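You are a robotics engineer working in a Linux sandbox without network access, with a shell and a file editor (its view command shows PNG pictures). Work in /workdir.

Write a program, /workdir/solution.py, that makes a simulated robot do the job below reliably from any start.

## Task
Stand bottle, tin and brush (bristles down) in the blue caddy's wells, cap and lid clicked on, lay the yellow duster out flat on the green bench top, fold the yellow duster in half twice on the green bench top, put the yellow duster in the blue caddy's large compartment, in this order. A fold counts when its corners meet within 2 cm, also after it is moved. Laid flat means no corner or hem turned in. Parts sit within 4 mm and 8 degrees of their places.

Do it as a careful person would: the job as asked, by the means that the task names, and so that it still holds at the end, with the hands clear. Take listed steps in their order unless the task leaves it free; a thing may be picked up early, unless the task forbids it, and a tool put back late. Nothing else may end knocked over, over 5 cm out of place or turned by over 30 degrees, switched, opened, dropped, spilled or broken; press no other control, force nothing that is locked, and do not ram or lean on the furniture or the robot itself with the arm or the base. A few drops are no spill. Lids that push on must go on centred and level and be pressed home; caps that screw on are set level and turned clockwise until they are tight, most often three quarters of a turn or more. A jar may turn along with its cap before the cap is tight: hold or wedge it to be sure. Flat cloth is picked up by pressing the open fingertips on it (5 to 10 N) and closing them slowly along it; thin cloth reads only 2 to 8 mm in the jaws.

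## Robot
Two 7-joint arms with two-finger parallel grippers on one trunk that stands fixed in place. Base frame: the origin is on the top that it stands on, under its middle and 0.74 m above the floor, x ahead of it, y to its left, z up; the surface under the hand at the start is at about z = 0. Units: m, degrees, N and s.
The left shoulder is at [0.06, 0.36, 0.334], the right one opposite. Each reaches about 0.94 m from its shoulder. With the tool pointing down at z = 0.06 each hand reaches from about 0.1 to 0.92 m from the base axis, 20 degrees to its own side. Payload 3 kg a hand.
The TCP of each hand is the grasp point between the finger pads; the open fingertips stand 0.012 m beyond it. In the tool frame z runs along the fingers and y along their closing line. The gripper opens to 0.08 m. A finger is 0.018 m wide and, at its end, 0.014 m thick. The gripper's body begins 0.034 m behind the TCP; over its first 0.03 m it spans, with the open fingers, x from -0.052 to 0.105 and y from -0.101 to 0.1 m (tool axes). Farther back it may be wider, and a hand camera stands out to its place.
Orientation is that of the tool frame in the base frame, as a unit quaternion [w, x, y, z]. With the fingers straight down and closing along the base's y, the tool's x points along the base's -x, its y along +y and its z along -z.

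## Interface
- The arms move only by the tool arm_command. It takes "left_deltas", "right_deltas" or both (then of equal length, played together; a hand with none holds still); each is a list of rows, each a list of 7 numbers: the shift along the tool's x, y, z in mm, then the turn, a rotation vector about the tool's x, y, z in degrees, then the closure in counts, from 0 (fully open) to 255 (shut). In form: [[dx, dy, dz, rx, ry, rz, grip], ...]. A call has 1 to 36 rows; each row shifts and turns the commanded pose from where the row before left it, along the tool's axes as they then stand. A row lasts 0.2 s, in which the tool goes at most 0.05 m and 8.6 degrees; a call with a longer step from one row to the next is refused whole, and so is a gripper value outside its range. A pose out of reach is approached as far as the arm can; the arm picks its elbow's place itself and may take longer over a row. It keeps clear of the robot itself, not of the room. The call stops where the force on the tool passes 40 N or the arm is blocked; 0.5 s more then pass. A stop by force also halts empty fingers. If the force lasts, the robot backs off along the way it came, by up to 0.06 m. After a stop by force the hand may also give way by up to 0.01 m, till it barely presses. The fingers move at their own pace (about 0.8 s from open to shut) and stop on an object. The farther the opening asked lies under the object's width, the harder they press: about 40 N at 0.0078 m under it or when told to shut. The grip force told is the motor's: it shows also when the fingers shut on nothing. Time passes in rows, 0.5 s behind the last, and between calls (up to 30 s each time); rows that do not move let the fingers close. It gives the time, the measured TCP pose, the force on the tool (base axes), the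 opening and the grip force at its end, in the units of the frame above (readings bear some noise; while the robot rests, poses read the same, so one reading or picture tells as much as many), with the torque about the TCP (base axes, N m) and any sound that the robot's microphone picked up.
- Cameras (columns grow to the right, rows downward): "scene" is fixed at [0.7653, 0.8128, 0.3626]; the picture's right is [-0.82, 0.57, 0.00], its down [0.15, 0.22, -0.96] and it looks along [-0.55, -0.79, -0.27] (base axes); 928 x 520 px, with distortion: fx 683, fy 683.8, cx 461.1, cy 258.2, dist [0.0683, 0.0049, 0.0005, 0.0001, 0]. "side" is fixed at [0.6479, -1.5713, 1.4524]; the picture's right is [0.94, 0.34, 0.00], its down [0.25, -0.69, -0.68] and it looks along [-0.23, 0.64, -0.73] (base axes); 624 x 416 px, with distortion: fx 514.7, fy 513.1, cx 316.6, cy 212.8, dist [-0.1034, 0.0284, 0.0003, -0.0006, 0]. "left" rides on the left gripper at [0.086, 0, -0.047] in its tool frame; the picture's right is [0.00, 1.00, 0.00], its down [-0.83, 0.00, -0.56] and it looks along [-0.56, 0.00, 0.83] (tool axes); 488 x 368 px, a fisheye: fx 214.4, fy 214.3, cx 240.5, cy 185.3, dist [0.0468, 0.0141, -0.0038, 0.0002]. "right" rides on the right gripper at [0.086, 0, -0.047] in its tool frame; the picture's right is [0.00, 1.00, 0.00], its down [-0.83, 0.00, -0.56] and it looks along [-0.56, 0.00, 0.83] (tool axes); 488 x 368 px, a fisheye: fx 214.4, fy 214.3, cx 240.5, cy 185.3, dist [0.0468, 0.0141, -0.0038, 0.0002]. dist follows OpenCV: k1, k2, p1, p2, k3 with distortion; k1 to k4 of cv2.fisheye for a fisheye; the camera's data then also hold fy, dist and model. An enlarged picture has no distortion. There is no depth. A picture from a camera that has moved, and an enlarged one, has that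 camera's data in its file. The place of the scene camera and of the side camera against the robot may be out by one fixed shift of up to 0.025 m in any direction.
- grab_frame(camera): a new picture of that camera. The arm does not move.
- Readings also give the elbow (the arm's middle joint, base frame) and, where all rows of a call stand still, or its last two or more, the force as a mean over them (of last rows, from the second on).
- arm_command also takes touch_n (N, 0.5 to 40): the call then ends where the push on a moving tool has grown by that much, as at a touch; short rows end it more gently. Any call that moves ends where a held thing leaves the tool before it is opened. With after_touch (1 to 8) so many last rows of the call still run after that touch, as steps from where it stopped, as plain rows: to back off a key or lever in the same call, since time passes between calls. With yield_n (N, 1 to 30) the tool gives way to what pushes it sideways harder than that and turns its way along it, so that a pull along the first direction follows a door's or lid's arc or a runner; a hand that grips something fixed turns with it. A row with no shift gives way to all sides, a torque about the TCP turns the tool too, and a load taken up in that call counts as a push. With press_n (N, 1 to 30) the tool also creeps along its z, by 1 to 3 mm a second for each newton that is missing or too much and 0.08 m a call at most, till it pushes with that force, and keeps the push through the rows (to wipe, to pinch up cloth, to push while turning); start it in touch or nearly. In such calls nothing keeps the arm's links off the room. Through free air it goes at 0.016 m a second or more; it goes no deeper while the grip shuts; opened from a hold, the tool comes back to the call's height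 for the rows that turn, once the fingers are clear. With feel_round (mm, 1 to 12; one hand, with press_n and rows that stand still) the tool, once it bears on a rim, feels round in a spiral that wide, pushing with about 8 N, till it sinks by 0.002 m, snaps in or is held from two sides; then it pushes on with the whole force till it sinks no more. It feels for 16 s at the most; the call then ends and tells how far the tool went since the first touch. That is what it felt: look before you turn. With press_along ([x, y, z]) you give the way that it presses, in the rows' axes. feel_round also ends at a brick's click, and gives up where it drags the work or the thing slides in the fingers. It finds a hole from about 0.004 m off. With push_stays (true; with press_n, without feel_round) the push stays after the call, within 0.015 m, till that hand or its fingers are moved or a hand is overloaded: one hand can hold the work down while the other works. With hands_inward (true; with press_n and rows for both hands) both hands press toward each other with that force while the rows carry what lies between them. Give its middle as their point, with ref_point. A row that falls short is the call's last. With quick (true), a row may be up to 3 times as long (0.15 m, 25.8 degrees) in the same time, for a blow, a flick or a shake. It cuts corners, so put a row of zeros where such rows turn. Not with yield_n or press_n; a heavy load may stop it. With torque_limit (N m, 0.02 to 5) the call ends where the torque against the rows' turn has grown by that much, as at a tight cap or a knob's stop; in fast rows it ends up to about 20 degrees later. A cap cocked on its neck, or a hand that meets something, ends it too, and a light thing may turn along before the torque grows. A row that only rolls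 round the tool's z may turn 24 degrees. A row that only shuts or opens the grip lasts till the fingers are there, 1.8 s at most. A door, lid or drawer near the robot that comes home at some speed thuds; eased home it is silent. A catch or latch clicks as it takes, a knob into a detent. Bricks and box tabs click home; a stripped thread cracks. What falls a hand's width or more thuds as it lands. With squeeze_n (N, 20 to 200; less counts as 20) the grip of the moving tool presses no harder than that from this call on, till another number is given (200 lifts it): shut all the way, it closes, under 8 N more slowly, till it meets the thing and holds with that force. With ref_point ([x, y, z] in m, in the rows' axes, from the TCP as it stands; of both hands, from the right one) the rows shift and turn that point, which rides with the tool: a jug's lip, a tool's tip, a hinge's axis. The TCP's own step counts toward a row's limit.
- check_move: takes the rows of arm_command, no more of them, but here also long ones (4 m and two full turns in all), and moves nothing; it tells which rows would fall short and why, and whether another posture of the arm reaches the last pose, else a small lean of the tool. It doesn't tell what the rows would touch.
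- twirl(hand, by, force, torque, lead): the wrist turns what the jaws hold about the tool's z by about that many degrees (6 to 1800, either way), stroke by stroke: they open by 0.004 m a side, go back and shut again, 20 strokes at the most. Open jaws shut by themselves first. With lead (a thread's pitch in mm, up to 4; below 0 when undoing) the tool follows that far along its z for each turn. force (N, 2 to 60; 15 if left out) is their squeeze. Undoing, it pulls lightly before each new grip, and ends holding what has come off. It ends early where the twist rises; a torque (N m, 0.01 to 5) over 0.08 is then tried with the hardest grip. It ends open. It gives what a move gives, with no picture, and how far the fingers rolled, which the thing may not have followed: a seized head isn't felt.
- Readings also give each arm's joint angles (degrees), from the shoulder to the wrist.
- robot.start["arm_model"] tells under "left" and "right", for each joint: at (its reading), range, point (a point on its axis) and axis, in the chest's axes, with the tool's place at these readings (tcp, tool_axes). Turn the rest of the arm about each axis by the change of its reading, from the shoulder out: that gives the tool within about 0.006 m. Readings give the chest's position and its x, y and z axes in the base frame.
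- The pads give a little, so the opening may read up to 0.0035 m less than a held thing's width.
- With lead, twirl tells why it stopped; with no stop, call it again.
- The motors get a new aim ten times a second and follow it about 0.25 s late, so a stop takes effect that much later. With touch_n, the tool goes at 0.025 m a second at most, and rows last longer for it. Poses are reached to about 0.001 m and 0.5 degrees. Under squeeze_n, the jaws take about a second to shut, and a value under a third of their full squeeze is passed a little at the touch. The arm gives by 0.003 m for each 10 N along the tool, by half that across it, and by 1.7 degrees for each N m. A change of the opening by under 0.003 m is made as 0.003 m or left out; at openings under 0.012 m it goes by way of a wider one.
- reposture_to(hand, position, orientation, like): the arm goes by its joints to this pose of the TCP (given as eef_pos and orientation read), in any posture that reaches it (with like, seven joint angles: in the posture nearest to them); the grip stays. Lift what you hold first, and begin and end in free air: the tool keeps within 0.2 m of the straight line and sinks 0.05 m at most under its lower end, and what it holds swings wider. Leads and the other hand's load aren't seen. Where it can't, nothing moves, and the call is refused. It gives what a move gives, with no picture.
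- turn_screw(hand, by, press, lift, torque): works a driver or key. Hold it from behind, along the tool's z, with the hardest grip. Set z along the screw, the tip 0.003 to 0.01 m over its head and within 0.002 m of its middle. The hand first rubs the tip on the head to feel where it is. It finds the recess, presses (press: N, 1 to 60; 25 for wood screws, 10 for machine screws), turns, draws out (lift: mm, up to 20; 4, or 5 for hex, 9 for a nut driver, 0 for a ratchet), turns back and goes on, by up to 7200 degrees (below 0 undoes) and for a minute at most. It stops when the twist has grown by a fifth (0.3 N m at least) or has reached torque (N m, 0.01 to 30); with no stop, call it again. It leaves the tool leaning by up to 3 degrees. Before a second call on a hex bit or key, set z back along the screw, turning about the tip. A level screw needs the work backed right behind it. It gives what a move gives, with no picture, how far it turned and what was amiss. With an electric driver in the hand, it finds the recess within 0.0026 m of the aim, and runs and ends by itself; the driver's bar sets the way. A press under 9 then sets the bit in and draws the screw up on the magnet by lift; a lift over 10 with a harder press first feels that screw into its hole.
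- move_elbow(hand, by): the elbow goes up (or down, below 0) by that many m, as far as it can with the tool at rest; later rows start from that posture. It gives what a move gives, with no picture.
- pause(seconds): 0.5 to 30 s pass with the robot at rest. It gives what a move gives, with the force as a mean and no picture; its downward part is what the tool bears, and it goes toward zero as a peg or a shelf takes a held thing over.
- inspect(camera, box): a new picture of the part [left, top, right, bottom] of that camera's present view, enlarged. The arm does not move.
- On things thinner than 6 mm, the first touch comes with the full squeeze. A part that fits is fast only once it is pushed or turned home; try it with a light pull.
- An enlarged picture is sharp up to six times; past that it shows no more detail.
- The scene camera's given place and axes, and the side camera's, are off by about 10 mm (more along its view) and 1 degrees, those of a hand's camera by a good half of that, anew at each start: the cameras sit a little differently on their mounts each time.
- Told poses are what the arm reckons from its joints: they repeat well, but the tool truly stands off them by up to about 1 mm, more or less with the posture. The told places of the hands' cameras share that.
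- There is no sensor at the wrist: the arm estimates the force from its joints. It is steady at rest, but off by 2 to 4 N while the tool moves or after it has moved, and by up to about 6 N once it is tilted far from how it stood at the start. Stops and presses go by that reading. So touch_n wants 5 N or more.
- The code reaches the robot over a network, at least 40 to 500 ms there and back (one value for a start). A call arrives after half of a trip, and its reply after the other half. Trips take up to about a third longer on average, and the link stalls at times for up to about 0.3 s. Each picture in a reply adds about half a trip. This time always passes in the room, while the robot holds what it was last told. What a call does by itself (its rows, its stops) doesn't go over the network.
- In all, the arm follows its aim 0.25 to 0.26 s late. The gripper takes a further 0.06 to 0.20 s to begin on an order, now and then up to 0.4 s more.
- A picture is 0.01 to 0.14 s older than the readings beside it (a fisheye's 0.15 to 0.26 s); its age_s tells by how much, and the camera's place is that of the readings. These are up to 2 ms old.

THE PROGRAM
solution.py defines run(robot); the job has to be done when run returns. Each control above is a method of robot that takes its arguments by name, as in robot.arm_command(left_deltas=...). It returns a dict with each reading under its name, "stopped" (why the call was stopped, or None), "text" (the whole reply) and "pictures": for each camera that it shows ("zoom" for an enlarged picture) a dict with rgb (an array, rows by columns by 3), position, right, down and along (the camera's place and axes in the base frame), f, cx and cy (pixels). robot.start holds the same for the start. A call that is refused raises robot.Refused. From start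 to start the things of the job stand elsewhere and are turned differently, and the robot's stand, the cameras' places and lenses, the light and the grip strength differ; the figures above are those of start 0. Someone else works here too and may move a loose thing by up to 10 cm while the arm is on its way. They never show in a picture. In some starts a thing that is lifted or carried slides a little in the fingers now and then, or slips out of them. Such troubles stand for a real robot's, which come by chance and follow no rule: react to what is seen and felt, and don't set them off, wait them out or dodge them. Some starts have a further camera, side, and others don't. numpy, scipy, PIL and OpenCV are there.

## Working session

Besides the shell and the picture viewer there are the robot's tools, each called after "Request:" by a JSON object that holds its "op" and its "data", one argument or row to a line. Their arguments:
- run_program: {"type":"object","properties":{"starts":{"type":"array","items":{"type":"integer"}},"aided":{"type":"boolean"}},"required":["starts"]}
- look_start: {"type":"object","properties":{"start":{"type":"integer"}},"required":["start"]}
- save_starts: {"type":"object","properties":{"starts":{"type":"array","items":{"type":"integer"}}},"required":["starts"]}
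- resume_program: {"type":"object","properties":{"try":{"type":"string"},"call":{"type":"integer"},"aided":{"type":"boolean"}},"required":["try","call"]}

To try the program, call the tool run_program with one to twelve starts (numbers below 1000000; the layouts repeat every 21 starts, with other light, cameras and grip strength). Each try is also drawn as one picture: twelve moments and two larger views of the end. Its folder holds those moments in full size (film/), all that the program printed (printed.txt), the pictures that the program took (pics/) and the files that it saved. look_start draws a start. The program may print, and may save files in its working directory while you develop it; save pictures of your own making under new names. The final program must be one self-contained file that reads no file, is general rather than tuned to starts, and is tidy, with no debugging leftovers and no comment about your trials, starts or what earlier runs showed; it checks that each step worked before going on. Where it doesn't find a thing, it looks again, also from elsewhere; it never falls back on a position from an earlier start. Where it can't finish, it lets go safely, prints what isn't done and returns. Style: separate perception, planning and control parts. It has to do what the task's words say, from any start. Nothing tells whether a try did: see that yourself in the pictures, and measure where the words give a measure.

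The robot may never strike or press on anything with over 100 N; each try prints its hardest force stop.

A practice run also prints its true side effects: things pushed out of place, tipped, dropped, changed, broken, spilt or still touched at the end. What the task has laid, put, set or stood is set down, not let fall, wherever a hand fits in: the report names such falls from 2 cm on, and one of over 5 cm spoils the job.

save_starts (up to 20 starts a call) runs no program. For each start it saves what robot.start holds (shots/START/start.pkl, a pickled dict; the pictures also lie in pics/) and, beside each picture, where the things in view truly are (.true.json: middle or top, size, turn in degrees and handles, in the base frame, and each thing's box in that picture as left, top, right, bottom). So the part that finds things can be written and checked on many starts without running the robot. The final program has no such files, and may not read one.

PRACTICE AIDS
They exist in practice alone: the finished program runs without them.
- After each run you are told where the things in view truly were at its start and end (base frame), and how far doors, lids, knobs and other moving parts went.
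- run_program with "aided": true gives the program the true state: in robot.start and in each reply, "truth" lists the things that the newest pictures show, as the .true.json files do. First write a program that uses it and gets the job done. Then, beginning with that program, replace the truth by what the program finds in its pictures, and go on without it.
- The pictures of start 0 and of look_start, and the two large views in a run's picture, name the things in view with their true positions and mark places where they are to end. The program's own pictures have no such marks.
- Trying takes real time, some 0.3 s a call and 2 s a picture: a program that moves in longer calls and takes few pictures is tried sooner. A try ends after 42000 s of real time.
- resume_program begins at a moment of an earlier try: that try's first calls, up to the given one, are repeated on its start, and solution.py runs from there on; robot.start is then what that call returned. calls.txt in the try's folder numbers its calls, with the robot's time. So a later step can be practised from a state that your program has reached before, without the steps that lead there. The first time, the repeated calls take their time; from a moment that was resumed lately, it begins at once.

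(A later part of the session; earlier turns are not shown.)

```bash
cd /workdir && cat src/f_fold.py && cat src/c_plan.py
```

```text
class Folder:
    """Lays the duster out, folds it twice and puts it in the caddy."""
    ASIDE = Pose(0.10, 0.54, 0.22, -35)

    def __init__(self, station):
        self.station, self.arms, self.eye, self.scene = station, station.arms, station.eye, station.scene
        self.lays = plan_lays(self.scene.caddy)
        self.outline, self.led = None, np.zeros(2)

    # ---- looking

    def stand_back(self, near):
        """Takes the left hand aside and the right hand's camera over a point, with both elbows up."""
        poses = {'left': self.ASIDE, 'right': self.eye.over(*near, 0.40, min(135, self.scene.easy_yaw(np.append(near, 0))))}
        paths = {}
        for hand, pose in poses.items():
            here = self.arms.pose(hand)
            paths[hand] = [here if here.z > 0.1 else here.shifted(*-0.03 * heading(here.yaw)).but(z=0.12), pose]
        arrived = self.arms.move(paths, FAST, rest=2)
        for hand, pose in poses.items():
            if not (arrived and self.arms.stands_easy(hand)):
                self.arms.swing_out(hand, pose, 10)

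    def look(self, z=0.002, near=None):
        """Sights the duster from above.  Returns the four sides that fit it best."""
        if near is None:
            near = self.lays.spot if self.outline is None else middle_of(self.outline)
        for attempt in range(3):
            self.stand_back(near)
            pictures = chain([self.eye.look()], self.station.lookouts())
            self.outline = next((outline for outline in (duster_outline(picture, z) for picture in pictures)
                                 if outline is not None), None)
            if self.outline is None:
                break
            middle = middle_of(self.outline)
            if length(middle - near) < 0.10 or attempt == 2:
                radius = length(self.outline - middle).max() + 0.015
                close = duster_outline(self.eye.zoom(np.append(middle, z), radius), z)
                self.outline = self.outline if close is None else close
                return fit_quad(self.outline)
            near = middle
        raise Stuck('the duster was not found')

    # ---- the moves that the steps are made of

    def approach(self, grips):
        """The hands' paths to just above their grips, each coming from its own side."""
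        return {hand: [grip.shifted(*-0.05 * heading(grip.yaw)).but(z=0.14), grip.but(z=0.06)]
                for hand, grip in grips.items()}

    def reach(self, grips):
        """Brings the hands over their grips; False if they can't get there or the duster has moved."""
        return (grips is not None and self.arms.move(self.approach(grips), FAST, rest=1)
                and not duster_is_gone(self.eye.look(), self.outline))

    def take(self, grips, force=7, **options):
        """Pinches the duster; where that fails the hands are drawn clear again."""
        return self.reach(grips) and (self.arms.move(grips, GENTLE) and self.arms.pinch(list(grips), force, **options)
                                      or self.let_go(list(grips)))

    def held(self, hands):
        return {hand: self.arms.pose(hand) for hand in hands}

    def let_go(self, hands):
        """Opens the jaws a little and draws the hands back along their fingers."""
        poses = {hand: self.arms.pose(hand).but(gap=0.034) for hand in hands}
        self.arms.move({hand: [pose, pose.shifted(*-0.045 * pose.axes[:, 2])] for hand, pose in poses.items()}, GENTLE)
        return False

    def lay_down(self, hands, spacing, lay):
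        """Hangs the held cloth, lays it along the bench and lets go.  False if it slipped on the way."""
        up, down = laying_paths(self.scene, self.held(hands), spacing, lay)
        rising, sinking = (BRISK, STEADY) if lay.profile is WHOLE else (STEADY, GENTLE)
        whole = self.arms.move(up, rising, rest=2) and self.arms.move(down, sinking)
        if not whole:
            self.set_down(hands)
        whole = whole and self.arms.bear(hands)
        self.let_go(hands)
        self.led = heading(lay.way)
        return whole

    def set_down(self, hands):
        """Lowers whatever the hands still hold, drawing it out across the middle of the work space."""
        poses = self.held(hands)
        middle, spot = np.mean([pose.point for pose in poses.values()], axis=0), self.lays.spot
        shift = spot + (0, min(0.4 * middle[2], 0.12) * np.sign(spot[1] - middle[1])) - middle[:2]
        self.arms.move({hand: pose.shifted(*shift).but(z=0.03) for hand, pose in poses.items()}, STEADY)

    def slide(self, strokes):
        """Presses shut fingertips on the cloth and shifts each by its stroke."""
        paths = self.approach({hand: tip for hand, (tip, _) in strokes.items()})
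        if self.arms.move(paths, FAST, rest=1):
            for hand, (tip, stroke) in strokes.items():
                drawn = [tip.shifted(*share * stroke, -0.0042) for share in (0, 0, 0.25, 0.5, 0.75, 1, 1)]
                paths[hand] = [tip.shifted(dz=0.003), *drawn, drawn[-1].but(z=0.04)]
            self.arms.move(paths, STEADY)

    # ---- the steps

    def spread(self, lay, misses):
        """Hangs the duster by two corners and lays it down; after a miss, by other corners."""
        options = list(spreading_grips(self.scene, self.outline, self.led))
        for grips, spacing in options[misses % len(options):]:
            if self.arms.can_move({hand: path + [grips[hand]] for hand, path in self.approach(grips).items()}):
                return self.take(grips) and self.lay_down(list(grips), spacing, lay)
        return False

    def lay_out(self):
        """Spreads the duster till it lies flat and square.  Returns its sides."""
        spreads, misses, strokes = 0, 0, 1
        for _ in range(18):
            quad = self.look()
            handy = lies_handy(quad, self.lays.spot)
            if handy and strokes == 0 and is_spread(quad):
                self.slide(smoothing_strokes(self.scene, quad, self.led))
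                strokes += 1
            elif handy and is_flat(quad):
                if abs(skew(quad)) < 0.007 or strokes > 3:
                    return quad
                self.slide(squaring_strokes(self.scene, quad))
                strokes += 1
            elif self.spread(self.lays.spreads[spreads % 2], misses // 2):
                spreads, misses, strokes = spreads + 1, 0, 0
            else:
                misses += 1
        raise Stuck('the duster could not be laid flat')

    def fold_once(self, quad):
        """Lifts the duster by the middles of two hems, so that it hangs in half, and lays it down."""
        return self.take(crease_grips(self.scene, quad, self.lays.fold.way)) and self.lay_down(HANDS, None, self.lays.fold)

    def fold_again(self):
        """Carries one end of the once folded duster over to the other."""
        for _ in range(3):
            quad = self.look(0.004)
            if not is_folded(quad, 1):
                break
            near, far = np.array(side_toward(quad, 0)), np.array(side_toward(quad, 180)[::-1])
            along = unit((far - near).sum(axis=0))
            if not self.take(end_grips(self.scene, self.outline, near, along), 9, sweep=along, holds=(FOUR_LAYERS, 0.0)):
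                continue
            held, far_end = self.held(HANDS), strip_end(self.outline, far, along)
            if not self.lift_end(held, folding_paths(held, far_end), along):
                continue
            outline = duster_outline(self.eye.zoom(np.append(far.mean(axis=0), 0.003), 0.11), 0.003)
            paths = folding_paths(held, far_end if outline is None else strip_end(outline, far, along))
            whole = self.arms.move({hand: path[-2:] for hand, path in paths.items()}, STEADY) and self.arms.bear(HANDS)
            self.arms.move({hand: ironing_path(pose, along) for hand, pose in self.held(HANDS).items()}, GENTLE)
            return whole
        return False

    def lift_end(self, held, paths, along):
        """Takes the gathered end most of the way over, or lays it back if a layer stays behind."""
        lifted = self.arms.move({hand: path[:2] for hand, path in paths.items()}, GENTLE, rest=2)
        behind = paths['right'][1].point[:2] - 0.03 * along
        if lifted and self.arms.bear(HANDS) and not cloth_lies_at(self.eye.look(), behind, 0.012):
            if self.arms.move({hand: path[2:-2] for hand, path in paths.items()}, STEADY, rest=2):
                return True
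        self.arms.move({hand: pose.shifted(*-0.01 * along).but(z=0.025) for hand, pose in held.items()}, GENTLE)
        self.arms.move({hand: ironing_path(pose, -along) for hand, pose in self.held(HANDS).items()}, GENTLE)
        return False

    def stow(self):
        """Draws the twice folded duster into the caddy by its last crease."""
        quad = self.look(0.009)
        for _ in range(3):
            if not is_folded(quad, 2):
                break
            self.station.update_caddy(self.eye.look())
            if in_compartment(self.outline, self.scene.caddy):
                return True
            grips, inward = bundle_grip(self.scene, self.outline, quad)
            if self.take(grips, 8, sweep=inward, holds=(EIGHT_LAYERS, FOUR_LAYERS)):
                self.arms.move({'right': stowing_path(self.arms.pose('right'), self.scene.caddy)}, GENTLE)
                self.let_go(['right'])
                quad = self.look(0.012, self.scene.caddy.carry([*COMPARTMENT, 0])[:2])
            else:
                quad = self.look(0.009)
        return False

    def put_away(self):
        for _ in range(6):
            if self.fold_once(self.lay_out()) and self.fold_again() and self.stow():
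                return
        raise Stuck('the duster could not be folded and put in the caddy')
# ======================================================================================
# Planning
# ======================================================================================

def underside(x, y, z, step=0.006):
    """Points that fill a level rectangle."""
    xs, ys = (np.linspace(*span, int((span[1] - span[0]) / step) + 2) for span in (x, y))
    return np.array([(a, b, z) for a in xs for b in ys])


HAND_BODY = np.vstack([underside((-0.026, 0.026), (-0.101, 0.101), -0.036),
                       underside((-0.033, 0.033), (-0.101, 0.101), -0.075, 0.02),
                       underside((-0.052, -0.026), (-0.02, 0.02), -0.034),
                       underside((-0.052, -0.05), (-0.02, 0.02), -0.07),
                       underside((0.072, 0.105), (-0.014, 0.014), -0.036),
                       underside((-0.05, 0.05), (-0.05, 0.05), -0.13, 0.025)])
FINGER = np.vstack([underside((-0.009, 0.009), (0.0, 0.014), 0.012), underside((-0.011, 0.011), (0.014, 0.026), -0.02)])


def hand_points(pose):
    finger = FINGER + [0, pose.gap / 2, 0]
    return pose.point + np.vstack([HAND_BODY, finger, finger * [1, -1, 1]]) @ pose.axes.T


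class Relief:
    """A height map of the things on the bench, each grown sideways by a margin."""
    CELL = 0.002
    CORNER = np.array([BENCH[0] - 0.2, BENCH[2] - 0.2])

    def __init__(self, solids, margin):
        self.heights = np.zeros((600, 800), np.float32)
        levels = [(z, points[points[:, 2] > z - 0.002]) for points in solids for z in np.unique(points[:, 2].round(3))]
        for z, points in sorted(levels, key=lambda level: level[0]):
            outline = cv2.convexHull(self.cells(points).astype(np.int32))
            cv2.fillConvexPoly(self.heights, outline, float(z))
            cv2.polylines(self.heights, [outline], True, float(z), int(2 * margin / self.CELL) + 1)

    def cells(self, points):
        return np.clip(np.round((points[:, :2] - self.CORNER) / self.CELL).astype(int), 0, (799, 599))

    def room(self, points):
        """By how much points could sink before one of them meets something."""
        column, row = self.cells(points).T
        return (points[:, 2] - self.heights[row, column]).min()


class Scene:
    """What was last seen on the bench."""

    def __init__(self, shoulders):
        self.shoulders, self.shoulder = shoulders, shoulders['right']
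        self.columns = [(point[:2], 0.07) for point in shoulders.values()] + [(np.zeros(2), 0.05)]
        self.caddy, self.duster, self.parts = None, None, {}

    def relief(self, margin, without=None):
        solids = [place.carry(PARTS[name].hull) for name, place in self.parts.items() if name != without]
        solids += [self.caddy.carry(corners(*CADDY_HALF, CADDY_RIM))]
        solids += [] if self.duster is None else [self.duster]
        return Relief(solids, margin)

    def camera_is_clear(self, pose):
        """Whether the hand's camera keeps off the arms' bases and the post between them."""
        camera = (pose.point + pose.axes @ (0.09, 0, -0.05))[:2]
        return all(length(camera - middle) > radius + 0.02 for middle, radius in self.columns)

    def crowding(self, point, hand):
        """By how much a hand is too near to the robot's own parts, or to the bench's edge."""
        gaps = [length(hand[::4, :2] - middle).min() - radius - 0.015 for middle, radius in self.columns]
        gaps += [length((point - self.shoulder)[:2]) - 0.31, 0.0 if on_bench(point, 0.05) else -0.05]
        return -sum(min(gap, 0.0) for gap in gaps)

    def easy_yaw(self, point):
        """The middle of the right hand's range of yaw at a point."""
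        return wrap(bearing(point - self.shoulder), 60) + 45


Hold = namedtuple('Hold', 'shift axes')     # a held part's frame in the hand's


def hold_of(pose, place):
    return Hold((place.point - pose.point) @ pose.axes, pose.axes.T @ place.axes)


def held_points(name, hold, pose):
    return pose.point + (hold.shift + PARTS[name].hull @ hold.axes.T) @ pose.axes.T


def grasps(name, scene):
    """Poses that take a standing part without touching its neighbours, the easiest first."""
    part, place = PARTS[name], scene.parts[name]
    relief, easy = scene.relief(0.003, name), scene.easy_yaw(place.point)
    yaws = [easy + turn_by for turn_by in (0, -25, 25, -55, 55, -85, 85, -115, -150)]
    if name == 'brush':
        yaws = sorted((wrap(place.yaw + flip, easy) for flip in (0, 180)), key=lambda yaw: abs(yaw - easy))
    for yaw in yaws:
        for pitch in (-15, -21, 0):
            pose = Pose(place.u, place.v, place.z + part.grip, yaw, pitch, 0, part.width + 0.016)
            if relief.room(hand_points(pose)) > 0.0 and scene.camera_is_clear(pose):
                yield pose


def settings(name, scene, grasp, target):
    """Poses that stand a part, taken at `grasp`, at a target; those with the least turning first."""
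    part, easy = PARTS[name], scene.easy_yaw(target.point)
    if name == 'brush':
        yaws = [wrap(grasp.yaw - scene.parts[name].yaw + target.yaw + flip, easy) for flip in (0, 180)]
    else:
        yaws = [grasp.yaw] + [wrap(target.yaw + yaw, easy) for yaw in range(0, 360, 15)]
    poses = [grasp.but(u=target.u, v=target.v, z=target.z + part.grip, yaw=yaw, gap=part.width + 0.012)
< truncated lines 295-319 >
...ane, route = len(swerves) // 2, []
    for station, choice in zip(stations[::-1], choices[::-1]):
        route.insert(0, station[lane])
        lane = choice[lane]
    needs = np.array([pose.z for pose in route])
    needs[[0, -1]] = np.maximum(needs[[0, -1]], (start.z, end.z))
    apart = np.abs(np.arange(len(needs))[:, None] - np.arange(len(needs)))
    heights = (needs - 0.015 * np.maximum(apart - 1, 0)).max(axis=1)
    return [pose.but(z=z) for pose, z in zip(route, heights)] + [end.but(gap=0.0)]


def free_spots(scene, near, name):
    """Bare spots of the bench with room for the hand all round, the nearest first."""
    relief = scene.relief(0.004, name)
    spots = [np.array([u, v, 0.0]) for u in np.arange(0.1, 0.8, 0.03) for v in np.arange(-0.05, 0.38, 0.03)]
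    free = [spot for spot in spots if length((spot - scene.shoulder)[:2]) > 0.33
            and relief.room(spot + lathe((0.02, 0.001), (0.06, 0.001), (0.09, 0.03), (0.125, 0.03))) > 0]
    return sorted(free, key=lambda spot: length(spot - near))


# ---- the duster

# A way to lay held cloth down.  end: where the hands' middle ends;  way: the bearing that they lead it along
# profile: from the hang on, how far short of the end they are, and how high;  lean: how far the fingers point back
Lay = namedtuple('Lay', 'end way profile lean')

WHOLE = ((0.29, 0.33), (0.28, 0.285), (0.235, 0.225), (0.10, 0.08), (0.037, 0.025), (0.0, 0.0165))
HALVED = ((0.19, 0.175), (0.18, 0.14), (0.13, 0.105), (0.03, 0.035), (0.0, 0.027))
Lays = namedtuple('Lays', 'spot spreads fold')
TOWARD_LEFT = heading(135)

# Openings of the jaws that hold so many layers of the duster lightly.
FOUR_LAYERS, EIGHT_LAYERS = 0.0035, 0.009
# The second fold: how much of the strip's end the jaws gather, and the arc (share of the way, height) that they take.
GATHER = 0.036
ARC = ((0.02, 0.03), (0.11, 0.06), (0.29, 0.095), (0.5, 0.112), (0.72, 0.095), (0.9, 0.055), (1.0, 0.025))
# Stowing: how far short of its end the hand is, how high, and how far its fingers point ahead.  Pointing ahead
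# keeps the bend at the jaws as it was in the pinch, so that the top layer is not drawn out.
OVER_WALL = ((0.30, 0.05, 20), (0.235, 0.075, 30), (0.135, 0.08, 30), (0.06, 0.065, 25), (0.0, 0.04, 5), (0.0, 0.036, -15))


def plan_lays(caddy):
    """Where the duster is laid at each step: on clear bench beside the caddy, in both hands' reach."""
    spot = np.array([np.clip(caddy.carry(corners(*CADDY_HALF, 0))[:, 0].min() - 0.19, 0.24, 0.32), 0.26])
    crease = np.array([spot[0], np.clip(caddy.carry([*COMPARTMENT, 0])[1] + 0.05, 0.32, 0.385)])
    return Lays(spot, (Lay(spot + (0, 0.135), 90, WHOLE, 0), Lay(spot - (0, 0.135), -90, WHOLE, 0)),
                Lay(crease, 90, HALVED, 25))


def tip_drop(pitch):
    """How far the fingertips reach below the grasp point."""
    return 0.012 * np.cos(np.radians(pitch)) + 0.009 * abs(np.sin(np.radians(pitch)))


def wrist_bend(pose, shoulder):
    """About how far the wrist is bent at a pose on the bench.  A straight wrist misreads forces."""
    away, lean = (pose.point - shoulder)[:2], np.degrees(pose.axes[:2, 2])
    return np.hypot(max(112 * (length(away) - 0.35) - 1.4 * lean @ unit(away), 0), lean @ left_of(unit(away)))


def hands_are_clear(poses):
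    return len(poses) < 2 or cKDTree(hand_points(poses['left'])).query(hand_points(poses['right']))[0].min() > 0.010


def share_out(scene, *poses, hands=('right', 'left')):
    """Gives each pose to the hand on its side, leaning so that the wrists are bent and the hands
    keep apart, with the fingertips just off the cloth.  None if the hands would meet."""
    leans = []
    for hand, pose in zip(hands, sorted(poses, key=lambda pose: pose.point[:2] @ TOWARD_LEFT)):
        yaw = wrap(pose.yaw, 135 if hand == 'right' else -45)
        options = [pose.but(z=pose.z + tip_drop(pitch), yaw=yaw, pitch=pitch) for pitch in (0, 5, -5, 10, -10, 15, -15)]
        leans.append([(abs(option.pitch - 1) + 4 * max(0, 15 - wrist_bend(option, scene.shoulders[hand])), option)
                      for option in options])
    choices = sorted(product(*leans), key=lambda choice: sum(cost for cost, _ in choice))
    return next(filter(hands_are_clear, (dict(zip(hands, [pose for _, pose in choice])) for choice in choices)), None)


def pinch_at(point, facing, gap, z=0.004):
    """A pinch whose jaws close across the direction that the back of the hand faces."""
    return Pose(point[0], point[1], z, bearing(facing), 0.0, 0.0, gap)


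def tip_pinch(tip, toward, straight):
    """A narrow tip is taken across its width; a corner by the hem that leads toward the other hand,
    and a little way along it where that hem runs straight from hand to hand."""
    if tip.angle < 60:
        inward = unit(tip.legs.sum(axis=0))
        return pinch_at(tip.point + 0.015 * inward, inward, 0.06)
    hem, other = sorted(tip.legs, key=lambda leg: -leg @ toward)
    hem, inset = (unit(toward), 0.04) if straight else (hem, 0.013)
    inward = left_of(hem) * np.sign(left_of(hem) @ other)
    return pinch_at(tip.point + inset * hem + 0.012 * inward, hem, 0.05)


def spreading_grips(scene, outline, led):
    """Pinches to hang the duster from, each with the spacing for the hang: first the two ends of a
    straight hem, then two tips that stick out of the heap, and last any one part that sticks out.
    What trailed when the duster was last led along the bench is likelier to be a hem than a crease."""
    middle, options = middle_of(outline), []
    if in_caddy(np.append(middle, 0), scene.caddy):
        yield share_out(scene, pinch_at(middle, heading(scene.caddy.yaw + 90), 0.05, 0.012)), 0.0
    for a, b in combinations(find_tips(outline), 2):
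        span, lead = b.point - a.point, 150 * ((a.point + b.point) / 2 - middle) @ led
        in_line = min((a.legs @ unit(span)).max(), -(b.legs @ unit(span)).min()) > 0.95
        flaw = abs(a.angle - 90) + abs(b.angle - 90)
        if in_line and flaw < 30 and 0.85 < length(span) / DUSTER_SIDE < 1.05:
            options.append((flaw + lead + 0.4 * abs(wrap(bearing(span), 0, 180)), a, b, None))
        elif 0.1 < length(span) < 1.05 * DUSTER_SIDE:
            cost = sum(500 - 1000 * length(tip.point - middle) + 2 * max(0, tip.angle - 92) for tip in (a, b))
            options.append((cost + lead, a, b, 0.25))
    for _, a, b, spacing in sorted(options, key=lambda option: option[0]):
        grips = share_out(scene, *(tip_pinch(tip, other.point - tip.point, spacing is None) for tip, other in ((a, b), (b, a))))
        if grips:
            yield grips, spacing
    for point in (outline[np.argmax(length(outline - middle))], outline[np.argmax(outline[:, 0])]):
        inward = unit(middle - point)
        yield share_out(scene, pinch_at(point + 0.02 * inward, inward, 0.06)), 0.0


def is_spread(quad):
    """Whether the duster lies open, though a hem may stand up or a corner be turned in."""
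    return quad.sides.min() > 0.84 * DUSTER_SIDE and quad.dent < 0.02


def is_flat(quad):
    return quad.sides.min() > 0.953 * DUSTER_SIDE and quad.dent < 0.008


def lies_handy(quad, spot):
    """Whether the duster lies near a spot and about square to the bench."""
    return length(quad.corners.mean(axis=0) - spot) < 0.08 and abs(bearing(quad.corners[1] - quad.corners[0])) < 15


def is_folded(quad, times):
    """Whether the outline is that of the duster folded in half so many times, with no layer sticking out."""
    shares = np.array([1.0 if times == 1 else 0.5, 0.5] * 2)
    excess = quad.sides - shares * DUSTER_SIDE
    return quad.dent < 0.015 and excess.min() > -0.02 and (excess < shares * 0.014).all()


def in_compartment(outline, caddy):
    inside = (outline - caddy.point[:2]) @ caddy.axes[:2, :2] - COMPARTMENT
    return (np.abs(inside).max(axis=0) < COMPARTMENT_HALF).all()


def skew(quad):
    """By how much the first diagonal is longer than the second."""
    return length(quad.corners[2] - quad.corners[0]) - length(quad.corners[3] - quad.corners[1])


def corner_strokes(scene, quad, strokes):
    """For each hand, where its shut fingertips rest on one of the given corners, and that corner's stroke."""
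    plan = {}
    for corner, stroke in strokes.items():
        outward = unit(quad.corners[corner] - quad.corners[corner - 2])
        hand, point = 'left' if outward[0] < 0 else 'right', quad.corners[corner] - 0.035 * outward
        away, pitch = point - scene.shoulders[hand][:2], 5 if hand == 'left' else 15
        plan[hand] = Pose(*point, 0.004 + tip_drop(pitch), bearing(away), pitch, 0, 0.0), stroke
    return plan


def smoothing_strokes(scene, quad, led):
    """Strokes that draw the duster away from the hem that it was led by, so that this hem unrolls."""
    room = BENCH[3] + 0.005 - quad.corners[:, 1].max() if led[1] < 0 else np.inf
    stroke = -led * min(0.018 + DUSTER_SIDE - quad.sides.min(), 0.06, max(room, 0.01))
    return corner_strokes(scene, quad, {corner: stroke for corner in np.argsort(quad.corners @ led)[:2]})


def squaring_strokes(scene, quad):
    """Strokes that stretch the shorter diagonal."""
    stretch = 0.001 + 0.45 * abs(skew(quad))
    return corner_strokes(scene, quad, {corner: stretch * unit(quad.corners[corner] - quad.corners[corner - 2])
                                        for corner in ((1, 3) if skew(quad) > 0 else (0, 2))})


def crease_grips(scene, quad, way):
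    """Pinches at the middles of two opposite hems, which hang the duster folded in half.  The half that
    is laid underneath takes the longer way round the fold, so they are shifted toward the other half."""
    a, b = (np.mean(side_toward(quad, way + side), axis=0) - 0.003 * heading(way) for side in (-90, 90))
    along = unit(b - a)
    return share_out(scene, pinch_at(a + 0.021 * along, along, 0.04), pinch_at(b - 0.021 * along, -along, 0.04))


def edge_pinch(edge, inward, facing, depth, z):
    """A pinch with one finger on the cloth and the other, tilted down to the bench, just beside its edge."""
    gap = depth + 0.006
    pinch = pinch_at(edge + (depth - gap / 2) * inward, facing, gap, z)
    return pinch.but(roll=-2.7 * np.sign(left_of(facing) @ inward))


def strip_end(outline, ends, outward):
    """The two points of the once folded duster's end that lie just inside its hems and its crease,
    given about where the corners of that end are."""
    points = []
    for corner, side, inset in zip(ends, (-1, 1), (0.020, 0.014)):
        near = outline[length(outline - corner) < max(0.04, 0.025 + length(outline - corner).min())]
        across = side * unit(ends[1] - ends[0])
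        line = corner + (((near - corner) @ across).max() - inset) * across
        points.append(crossing(near, line, outward)[1])
    return np.array(points)


def end_grips(scene, outline, ends, along):
    """Pinches that gather both layers at the end of the once folded duster."""
    hems, crease = strip_end(outline, ends, -along)
    return share_out(scene, edge_pinch(hems, along, -left_of(along), GATHER, 0.006),
                     edge_pinch(crease, along, left_of(along), GATHER, 0.006))


def folding_paths(held, far_end):
    """The hands' arcs that bring the gathered end down on the far one.  It is led a little past,
    since the upper half falls back when the folded duster is drawn along."""
    across = unit(far_end[1] - far_end[0])
    span = (held['left'].point - held['right'].point)[:2]
    first = far_end[0] - (GATHER - 0.004) * left_of(across)
    goals, swing = {'right': first, 'left': first + length(span) * across}, bearing(across) - bearing(span)
    return {hand: [pose.shifted(*share * (goals[hand] - pose.point[:2])).but(
                z=z, yaw=pose.yaw + share * swing, roll=(1 - share) * pose.roll) for share, z in ARC]
            for hand, pose in held.items()}


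def ironing_path(pose, along):
    """From where a hand set the gathered end down: it opens to give the pleat room, then strokes and presses it flat."""
    opening = [pose.shifted(*gap / 2 * along).but(gap=gap) for gap in (0.015, 0.03, 0.045)]
    behind, on_end = (pose.shifted(*way * along).but(gap=0.0, z=tip_drop(pose.pitch)) for way in (-0.015, GATHER - 0.012))
    return [*opening, opening[-1].but(z=0.06), behind.but(z=0.06), behind.but(z=0.06), behind.shifted(dz=0.012),
            on_end.shifted(dz=0.011), *[on_end.shifted(dz=0.0025)] * 10, on_end.but(z=0.06)]


def bundle_grip(scene, outline, quad):
    """A pinch that gathers the twice folded duster's last crease, far from the loose corners, and the way that it sweeps."""
    hems, closed = side_toward(quad, 0)
    inward = left_of(unit(closed - hems))
    edge, _ = crossing(outline, closed - 0.034 * unit(closed - hems), inward)
    return share_out(scene, edge_pinch(edge, inward, closed - hems, 0.032, 0.009)), inward


def stowing_path(held, caddy):
    """Draws the folded duster over the caddy's wall, keeping its loose corners on the ground as long as may be."""
    way, end = heading(caddy.yaw), caddy.carry([COMPARTMENT[0] + 0.060, COMPARTMENT[1] + 0.032, 0])[:2]
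    to_go, yaw = (end - held.point[:2]) @ way, np.clip(held.yaw, caddy.yaw + 84, caddy.yaw + 92)
    return [held.shifted(*0.004 * way).but(z=0.03)] + [
        Pose(*(end - short * way), z, yaw, 5, roll, held.gap) for short, z, roll in OVER_WALL if short < max(to_go - 0.01, 0.14)]


def laying_paths(scene, held, spacing, lay):
    """The hands' paths up to the hang, and from there down to where the cloth lies."""
    across = wrap(lay.way + 90, 135, 180)
    points = np.array([held[hand].point[:2] for hand in held])
    span = held['left'].point - held['right'].point if len(held) == 2 else np.zeros(2)
    before = np.array([*points.mean(axis=0), wrap(bearing(span), 135), length(span[:2])])
    after = np.array([*(lay.end - lay.profile[0][0] * heading(lay.way)), across,
                      before[3] + 0.003 if spacing is None else spacing])
    up, down = {}, {}
    for hand, pose in held.items():
        side, yaw = (0.5, across - 180) if hand == 'left' else (-0.5, across)
        pitch, roll = pose.pitch, lay.lean * np.sin(np.radians(lay.way - yaw))
        if lay.profile is WHOLE:
            last = pinch_at(lay.end + side * after[3] * heading(across), heading(yaw), 0.0)
            pitch = share_out(scene, last, hands=[hand])[hand].pitch
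        up[hand] = [pose.but(z=0.06)]
        for done in (0.25, 0.5, 0.75, 1.0):
            u, v, angle, apart = before + done * (after - before)
            up[hand].append(Pose(*(np.array([u, v]) + side * apart * heading(angle)),
                                 np.interp(done, (0, 0.5), (0.06, lay.profile[0][1])), pose.yaw + done * (yaw - pose.yaw),
                                 *[np.interp(done, (0.25, 1), ends) for ends in ((pose.pitch, pitch), (0, roll))], 0.0))
        down[hand] = [up[hand][-1].shifted(*(lay.profile[0][0] - short) * heading(lay.way)).but(z=z)
                      for short, z in lay.profile[1:]]
    return up, down
```

```bash
cd /workdir && cat src/b_see.py
```

```text
# ======================================================================================
# Perception
# ======================================================================================

class Picture:
    """A hand camera's picture and its place.  `mount` is the error of the told place:
    a shift and a rotation vector in the camera's own axes."""

    def __init__(self, data, mount, cast=(0.0, 0.0)):
        self.rgb = cv2.GaussianBlur(np.asarray(data['rgb'], np.float32), (0, 0), 0.9)
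        self.told_origin = TO_BENCH @ data['position']
        self.told_axes = TO_BENCH @ np.column_stack([data['right'], data['down'], data['along']])
        self.focal = np.array([data['f'], data.get('fy', data['f'])])
        self.centre = np.array([data['cx'], data['cy']])
        self.bend = np.array([*data['dist'][::-1], 1.0]) if data.get('model') == 'fisheye' else None
        self.cast = np.array(cast)
        self.remount(mount)

    def remount(self, mount):
        self.origin = self.told_origin + self.told_axes @ mount[:3]
        self.axes = self.told_axes @ Rotation.from_rotvec(mount[3:]).as_matrix()

    def project(self, points):
        local = (points - self.origin) @ self.axes
        flat, depth = local[..., :2], local[..., 2:]
        if self.bend is None:
            return self.centre + self.focal * flat / np.maximum(depth, 1e-4)
        angle = np.arctan2(length(flat)[..., None], depth)
        return self.centre + self.focal * unit(flat) * angle * np.polyval(self.bend, angle ** 2)

    def rays(self, pixels):
        flat = (pixels - self.centre) / self.focal
        if self.bend is None:
            return unit(np.column_stack([flat, np.ones(len(flat))])) @ self.axes.T
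        angles = np.linspace(0, 1.5, 300)
        angle = np.interp(length(flat), angles * np.polyval(self.bend, angles ** 2), angles)
        return np.column_stack([unit(flat) * np.sin(angle)[:, None], np.cos(angle)]) @ self.axes.T

    def spot(self, pixels, z):
        """Where the rays of pixels meet a level plane."""
        rays = self.rays(pixels)
        return self.origin + rays * (z - self.origin[2]) / np.minimum(rays[:, 2:], -0.05)

    def pixel(self, point):
        """The size of a pixel at a point."""
        return length(point - self.origin) / self.focal[0]

    def shows(self, pixels):
        return ((pixels > 2) & (pixels < np.array(self.rgb.shape[1::-1]) - 3)).all(axis=-1)

    def sample(self, pixels):
        pixels = np.clip(pixels, -9999, 9999).astype(np.float32)
        return cv2.remap(self.rgb, pixels[..., 0], pixels[..., 1], cv2.INTER_LINEAR)

    def top_view(self, area, z, cell):
        """The picture laid on a level plane: rows run along v, columns along u."""
        u, v = np.meshgrid(np.arange(area[0], area[1], cell), np.arange(area[2], area[3], cell))
        return self.sample(self.project(np.dstack([u, v, np.full_like(u, z)])))

    def mask(self, colour, rgb=None):
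        rgb = self.rgb if rgb is None else rgb
        red, blue = np.moveaxis(tint(rgb) - self.cast, -1, 0)
        mask = COLOURS[colour](red, blue)
        if colour == 'cream':                # glare bleaches it
            mask |= (rgb[..., :2].min(axis=-1) > 240) & (rgb[..., 2] < rgb[..., 1] - 9)
        return mask.astype(np.uint8)


def tint(rgb):
    """Log of red and of blue over green, which shade hardly changes."""
    logs = np.log(rgb + 6.0)
    return logs[..., [0, 2]] - logs[..., [1]]


# Tints relative to that of the green bench top, which takes the camera's colour cast out.
COLOURS = {
    'green': lambda red, blue: (np.abs(red) < 0.15) & (np.abs(blue) < 0.12),
    'blue': lambda red, blue: (blue > 0.28) & (red < 0.2),
    'teal': lambda red, blue: (blue - red > 0.13) & (blue > 0.07) & (blue < 0.31) & (blue - red > 1.6 * blue - 0.15),
    'red': lambda red, blue: (red > 0.55) & (blue > 0.0),
    'wood': lambda red, blue: (red > 0.38) & (red < 0.8) & (blue > -0.38) & (blue < -0.05),
    'cream': lambda red, blue: (red > 0.26) & (red < 0.43) & (blue > -0.09) & (blue < 0.055),
    'yellow': lambda red, blue: (red > 0.28) & (red < 0.75) & (blue < -0.22),
}


def bench_tint(picture):
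    """The commonest greenish tint on the bench top."""
    tints = tint(picture.top_view(BENCH, 0.0, 0.005)).reshape(-1, 2)
    return np.median(tints[(tints[:, 0] < -0.1) & (tints[:, 1] < 0.0)], axis=0)


def blobs(mask, smallest):
    mask = cv2.morphologyEx(mask, cv2.MORPH_OPEN, np.ones((3, 3), np.uint8))
    contours, _ = cv2.findContours(mask, cv2.RETR_EXTERNAL, cv2.CHAIN_APPROX_NONE)
    contours = sorted(contours, key=cv2.contourArea, reverse=True)
    return [c[:, 0].astype(float) for c in contours if cv2.contourArea(c) >= smallest]


def solve(residuals, start, tolerance, rounds=3):
    """Gauss-Newton least squares that discounts residuals beyond the tolerance."""
    values = np.array(start, float)
    for _ in range(rounds):
        now = residuals(values)
        slopes = np.column_stack([residuals(values + step) - now for step in 1e-5 * np.eye(len(values))]) / 1e-5
        weights = 1 / np.sqrt(1 + (now / tolerance) ** 2)
        values -= np.linalg.lstsq(slopes * weights[:, None], now * weights, rcond=1e-6)[0]
    return values


# ---- the caddy, which also serves to calibrate the camera's mount

def caddy_edges():
    """Points on the caddy's edges, their level outward normals, and whether they are on a well."""
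    def box(half, count):
        ends = corners(*half, 0.0)
        share = np.linspace(0.12, 0.88, count)[:, None]
        sides = [(a, b) for a, b in zip(ends, np.roll(ends, -1, axis=0))]
        return (np.vstack([a + share * (b - a) for a, b in sides]),
                np.repeat([unit(a + b) for a, b in sides], count, axis=0))

    def circle(radius):
        return ring(radius, 0.0, 48), ring(1.0, 0.0, 48)

    rims = [(box(CADDY_HALF, 24), (0, 0, 0.0228), 1, False)]
    for name, outer, inner, z in (('bottle', circle(0.0240), circle(0.0175), 0.0261),
                                  ('tin', circle(0.0299), circle(0.0246), 0.0179)):
        rims += [(outer, (*PARTS[name].well, z), 1, True), (inner, (*PARTS[name].well, z), -1, True)]
    rims.append((box((0.0356, 0.0116), 8), (*PARTS['brush'].well, 0.0183), -1, True))
    return (np.vstack([points + middle for (points, _), middle, _, _ in rims]),
            np.vstack([side * normals for (_, normals), _, side, _ in rims]),
            np.concatenate([np.full(len(points), well) for (points, _), _, _, well in rims]))


CADDY_POINTS, CADDY_NORMALS, CADDY_ON_WELL = caddy_edges()


def find_caddy(picture):
    """The caddy's rough place, from its blue outline and the dark wells at one end."""
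    cell = 0.002
    for outline in blobs(picture.mask('blue', picture.top_view(BENCH, CADDY_RIM, cell)), 0.03 / cell ** 2):
        middle, size, angle = cv2.minAreaRect((outline * cell + BENCH[::2]).astype(np.float32))
        if np.abs(np.sort(size) / 2 - CADDY_HALF).max() < 0.018:
            yaw = angle if size[0] < size[1] else angle + 90
            places = [Place(*middle, 0.0, wrap(yaw + flip)) for flip in (0, 180)]
            return min(places, key=lambda place: picture.mask('blue', picture.sample(
                picture.project(place.carry(CADDY_POINTS[CADDY_ON_WELL]))[None])).sum())
    return None


def match_caddy(picture, place, reach):
    """Looks for each caddy edge within reach of where it should be.  Returns the function
    that gives, for any place of the caddy, how far the edges that were found lie from it."""
    points, normals = place.carry(CADDY_POINTS), CADDY_NORMALS @ place.axes.T
    pixels = picture.project(points)
    along = unit(picture.project(points + 1e-4 * np.cross(normals, UP)) - pixels)
    across = along @ [[0, -1], [1, 0]]
    scale = ((picture.project(points + 1e-4 * normals) - pixels) * across).sum(axis=1) / 1e-4
    across, scale = across * np.sign(scale)[:, None], np.abs(scale)

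    facing = (unit(picture.origin - points) * normals).sum(axis=1)
    to_green, to_blue, to_dark = (0, 0.7, -0.7), (-0.4, 0, 0.9), (-0.58, -0.58, -0.58)
    change = np.where(CADDY_ON_WELL[:, None], np.where(facing[:, None] < 0, to_blue, to_dark), to_green)
    share = np.linspace(-1, 1, 61)
    lines = pixels[:, None] + across[:, None] * (np.maximum(reach * scale, 2.5)[:, None] * share)[..., None]
    rise = sum(picture.sample(lines + (side * along + 0.7 * across)[:, None])
               - picture.sample(lines + (side * along - 0.7 * across)[:, None]) for side in (-1.5, 0, 1.5)) / 3
    strength = (rise * change[:, None]).sum(axis=2)
    best = np.argmax(strength * np.exp(-0.5 * share ** 2), axis=1)
    rows = np.arange(len(best))
    found = ((strength[rows, best] > 2.5) & (np.abs(share[best]) < 0.95) & picture.shows(lines).all(axis=1)
             & ((facing < -0.1) | ((facing > 0.1) & CADDY_ON_WELL)))
    if reach > 0.004:
        found &= ~CADDY_ON_WELL
    edges, across = lines[rows, best][found], across[found]
    metres = picture.pixel(points[found])
    return lambda at: ((picture.project(at.carry(CADDY_POINTS[found])) - edges) * across).sum(axis=1) * metres


def calibrate(pictures, caddy):
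    """Fits the camera's mount and the caddy's place to pictures from several sides."""
    values = np.array([0, 0, 0, 0, 0, 0, caddy.u, caddy.v, caddy.yaw])

    def apply(fit):
        for picture in pictures:
            picture.remount(fit[:6])
        return Place(fit[6], fit[7], 0.0, fit[8])

    for reach in (0.02, 0.01, 0.005, 0.002, 0.0015, 0.001):
        matches = [match_caddy(picture, apply(values), reach) for picture in pictures]

        def residuals(fit):
            place = apply(fit)
            return np.concatenate([match(place) for match in matches] + [0.02 * fit[:3], 0.02 * fit[3:6]])
        values = solve(residuals, values, 0.3 * reach)
    return values[:6], apply(values), np.median(np.abs(residuals(values)))


def track_caddy(picture, caddy):
    """The caddy's place as this picture shows it, or None if it isn't about where it was."""
    best, most = None, 50
    for reaches in ((0.003, 0.002, 0.001), (0.015, 0.007, 0.003, 0.002, 0.001)):
        values = np.array(caddy[:4])
        for reach in reaches:
            match = match_caddy(picture, Place(*values), reach)
            values = solve(lambda fit: np.r_[match(Place(*fit)), 10 * fit[2], 0.0005 * (fit[3] - caddy.yaw)],
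                           values, 0.15 * reach)
        place = Place(values[0], values[1], 0.0, values[3])
        misses = np.abs(match(place))
        hits = (misses < max(0.0003, 0.5 * picture.pixel(place.point))).sum()
        if hits > max(most, 0.55 * len(misses)):
            best, most = place, hits
    return best


# ---- the parts

Sighting = namedtuple('Sighting', 'place misfit')
DIRECTIONS = heading(np.arange(0, 360, 5))


def patch_misfit(picture, outline, name):
    """Returns the function that gives, for any place of a part, how far each point of a blob's outline
    lies outside the part's coloured patch, and by how much the patch is wider than the blob."""
    rays = picture.rays(outline[::len(outline) // 60 + 1])
    sight = unit(rays.mean(axis=0))
    side = unit(np.cross(sight, picture.axes[:, 0]))
    frame = np.column_stack([side, np.cross(sight, side), sight])

    def spread(vectors):
        local = vectors @ frame
        return (local[:, :2] / local[:, 2:]) @ DIRECTIONS

    seen = spread(rays) + 1 / picture.focal[0]

    def misfit(place):
        patch = place.carry(PARTS[name].patch) - picture.origin
        extents, distance = spread(patch), length(patch.mean(axis=0))
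        outside = (seen - extents.max(axis=0)).max(axis=1)
        wider = np.ptp(extents, axis=0) - np.ptp(seen, axis=0)
        if name == 'bottle':
            for end, outward in zip(np.split(np.arange(len(patch)), 2), (-1, 1)):
                if outward * patch[end[0]] @ place.axes[:, 2] < 0:
                    outside = np.maximum(outside, -(seen - extents[end].max(axis=0)).max(axis=1))
            facing = ((PARTS[name].patch * [1, 1, 0]) @ place.axes.T * patch).sum(axis=1) < 0
            wider = np.ptp(extents[facing if facing.any() else slice(None)], axis=0) - np.ptp(seen, axis=0)
            wider -= np.clip(wider, 0, 0.004 / distance)
        return outside * distance, wider * distance

    return misfit


def fit_part(picture, outline, name, posture):
    """Fits a part, resting as `posture` says, to a blob: its place on the bench and its turn."""
    middle = posture.carry(PARTS[name].patch).mean(axis=0)
    if name == 'bottle':
        axis = posture.axes[:, 2]
        middle -= 0.012 * unit(np.cross(axis, np.cross(picture.rays(outline).mean(axis=0), axis)))
    spot = picture.spot(outline, middle[2]).mean(axis=0)
    place = posture._replace(u=posture.u + spot[0] - middle[0], v=posture.v + spot[1] - middle[1])
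    free = ('u', 'v') if name != 'brush' and posture.upright else ('u', 'v', 'yaw')
    misfit = patch_misfit(picture, outline, name)
    values = [getattr(place, key) for key in free]
    for tolerance in (0.004, 0.0005):
        values = solve(lambda fit: misfit(place._replace(**dict(zip(free, fit))))[0], values, tolerance)
    place = place._replace(**dict(zip(free, values)))
    outside, wider = misfit(place)
    return Sighting(place, np.abs(outside).mean() + np.abs(wider).mean() / 4)


def floor_under(picture, name, place, caddy):
    """The height of what a part rests on: the caddy's floor, the bare bench, or else the board."""
    if in_caddy(place.point, caddy):
        return CADDY_FLOOR
    hull = place.carry(PARTS[name].hull)
    foot = hull[hull[:, 2] < hull[:, 2].min() + 0.012]
    around = (foot + 0.006 * unit((foot - foot.mean(axis=0)) * [1, 1, 0])) * [1, 1, 0]
    outline = cv2.convexHull(picture.project(hull).astype(np.float32))
    pixels = [pixel for pixel in picture.project(around) if cv2.pointPolygonTest(outline, tuple(pixel), False) < 0]
    green = picture.mask('green', picture.sample(np.array([pixels]))).mean() if pixels else 1.0
    return 0.0 if green > 0.4 or in_caddy(place.point, caddy, 0.1) else BOARD_TOP


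def explain_blob(picture, outline, name, caddy):
    """The likeliest way for a part to show as this blob: standing, in or on its well, or lying."""
    part, turns = PARTS[name], (0, 60, 120)

    def rest(posture):
        place = fit_part(picture, outline, name, posture).place
        floor = floor_under(picture, name, place, caddy)
        return fit_part(picture, outline, name, place._replace(z=posture.z + floor))

    fits = [rest(Place(0, 0, 0, yaw)) for yaw in (turns if name == 'brush' else turns[:1])]
    if length(fits[0].place.point - seat_of(name, caddy).point) < 0.15:
        fits += [fit_part(picture, outline, name, Place(0, 0, z, caddy.yaw)) for z in (part.seat, part.mouth)]
    best = min(fits, key=lambda fit: fit.misfit)
    if name != 'lid' and best.misfit > 0.0003 + 0.5 * picture.pixel(best.place.point):
        on_side = dict(roll=90) if name == 'brush' else dict(tilt=90)
        lying = min((rest(Place(0, 0, part.width / 2, yaw, **on_side)) for yaw in turns), key=lambda fit: fit.misfit)
        return lying if 1.5 * lying.misfit < best.misfit else best
    return best


def see_parts(picture, names, caddy):
    """The places of those of the named parts that a picture shows."""
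    seen = []
    for colour in {PARTS[name].colour for name in names}:
        rivals = [name for name in PARTS if PARTS[name].colour == colour]
        for outline in blobs(picture.mask(colour), 25):
            spot = picture.spot(outline, 0.03).mean(axis=0)
            pixel = picture.pixel(spot)
            size = 2 * cv2.minEnclosingCircle(outline.astype(np.float32))[1] * pixel
            if on_bench(spot) and 0.018 < size < 0.11 and picture.shows(outline).all():
                fits = {name: explain_blob(picture, outline, name, caddy) for name in rivals}
                name = min(fits, key=lambda name: fits[name].misfit)
                if name in names and fits[name].misfit < 0.0012 + 0.6 * pixel:
                    seen.append((fits[name].misfit, name, fits[name].place))
    return {name: place for _, name, place in sorted(seen, reverse=True)}


# ---- the duster

Tip = namedtuple('Tip', 'point legs angle')             # legs: the outline's directions away from it
Quad = namedtuple('Quad', 'corners sides dent')         # dent: how far the outline strays from the sides


def duster_outline(picture, z):
    """The outline of the largest yellow blob on the bench, taken to lie at a height:
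    anticlockwise, with a point to each millimetre."""
    for outline in blobs(picture.mask('yellow'), 150):
        points = picture.spot(outline, z)[::-1, :2]
        if on_bench(points.mean(axis=0)):
            points = (points + np.roll(points, 1, axis=0) + np.roll(points, -1, axis=0)) / 3
            points = points if cv2.contourArea(points.astype(np.float32), True) > 0 else points[::-1]
            way = np.cumsum(length(points - np.roll(points, 1, axis=0)))
            return np.column_stack([np.interp(np.arange(0, way[-1], 0.001), way, x, period=way[-1]) for x in points.T])
    return None


def middle_of(outline):
    moments = cv2.moments((1000 * outline).astype(np.float32))
    return np.array([moments['m10'], moments['m01']]) / moments['m00'] / 1000


def find_tips(outline):
    """The outline's sharp outward corners."""
    def ahead(steps):
        return np.roll(outline, -steps, axis=0)

    legs = np.stack([unit(ahead(23) - ahead(6)), unit(ahead(-23) - ahead(-6))], axis=1)
    chords = unit(ahead(10) - outline), unit(ahead(-10) - outline)
    sharpness = np.where((left_of(chords[0]) * chords[1]).sum(axis=1) > 0, (chords[0] * chords[1]).sum(axis=1), -1)
    peaks = sharpness >= np.max([np.roll(sharpness, steps) for steps in range(-15, 16)], axis=0)
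    angles = np.degrees(np.arccos(np.clip((legs[:, 0] * legs[:, 1]).sum(axis=1), -1, 1)))
    return [Tip(outline[i], legs[i], angles[i]) for i in np.flatnonzero(peaks & (sharpness > -0.65) & (angles < 112))]


def fit_quad(outline):
    """The outline's four outermost corners, anticlockwise from that toward -u and -v."""
    box = cv2.boxPoints(cv2.minAreaRect((1000 * outline).astype(np.float32)))
    along, across = unit(box[1] - box[0]), unit(box[2] - box[1])
    diagonals = np.array([-along - across, along - across, along + across, across - along])
    ends = outline[np.argmax(outline @ diagonals.T, axis=0)]
    ends = np.roll(ends, -np.argmin(ends.sum(axis=1)), axis=0)
    frame = (1000 * ends).astype(np.float32)
    dent = max(abs(cv2.pointPolygonTest(frame, tuple(1000 * point), True)) for point in outline[::3]) / 1000
    return Quad(ends, length(np.roll(ends, -1, axis=0) - ends), dent)


def side_toward(quad, way):
    """The ends, anticlockwise, of the side that faces a bearing."""
    first = np.argmax(unit(np.roll(quad.corners, -1, axis=0) - quad.corners) @ left_of(heading(way)))
    return quad.corners[first], quad.corners[(first + 1) % 4]


def crossing(outline, point, inward):
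    """Where a line through a point enters the outline, and where it leaves it."""
    aside = np.abs((outline - point) @ left_of(inward))
    depths = (outline - point)[aside < aside.min() + 0.01] @ inward
    return point + depths.min() * inward, point + depths.max() * inward


def duster_is_gone(picture, outline):
    """Whether bare bench now shows where the duster's border lay."""
    border = outline + 0.008 * left_of(unit(np.roll(outline, -5, axis=0) - np.roll(outline, 5, axis=0)))
    pixels = picture.project(np.column_stack([border, np.zeros(len(border))]))
    colours = picture.sample(pixels[picture.shows(pixels)][None]) if picture.shows(pixels).any() else None
    return colours is not None and picture.mask('green', colours).sum() > 0.4 * picture.mask('yellow', colours).sum()


def cloth_lies_at(picture, point, radius):
    """Whether the duster covers much of a spot on the bench."""
    spot = np.vstack([ring(share * radius, 0.002, 16) for share in (0.3, 0.7, 1.0)]) + np.append(point, 0)
    return picture.mask('yellow', picture.sample(picture.project(spot)[None])).mean() > 0.3
```

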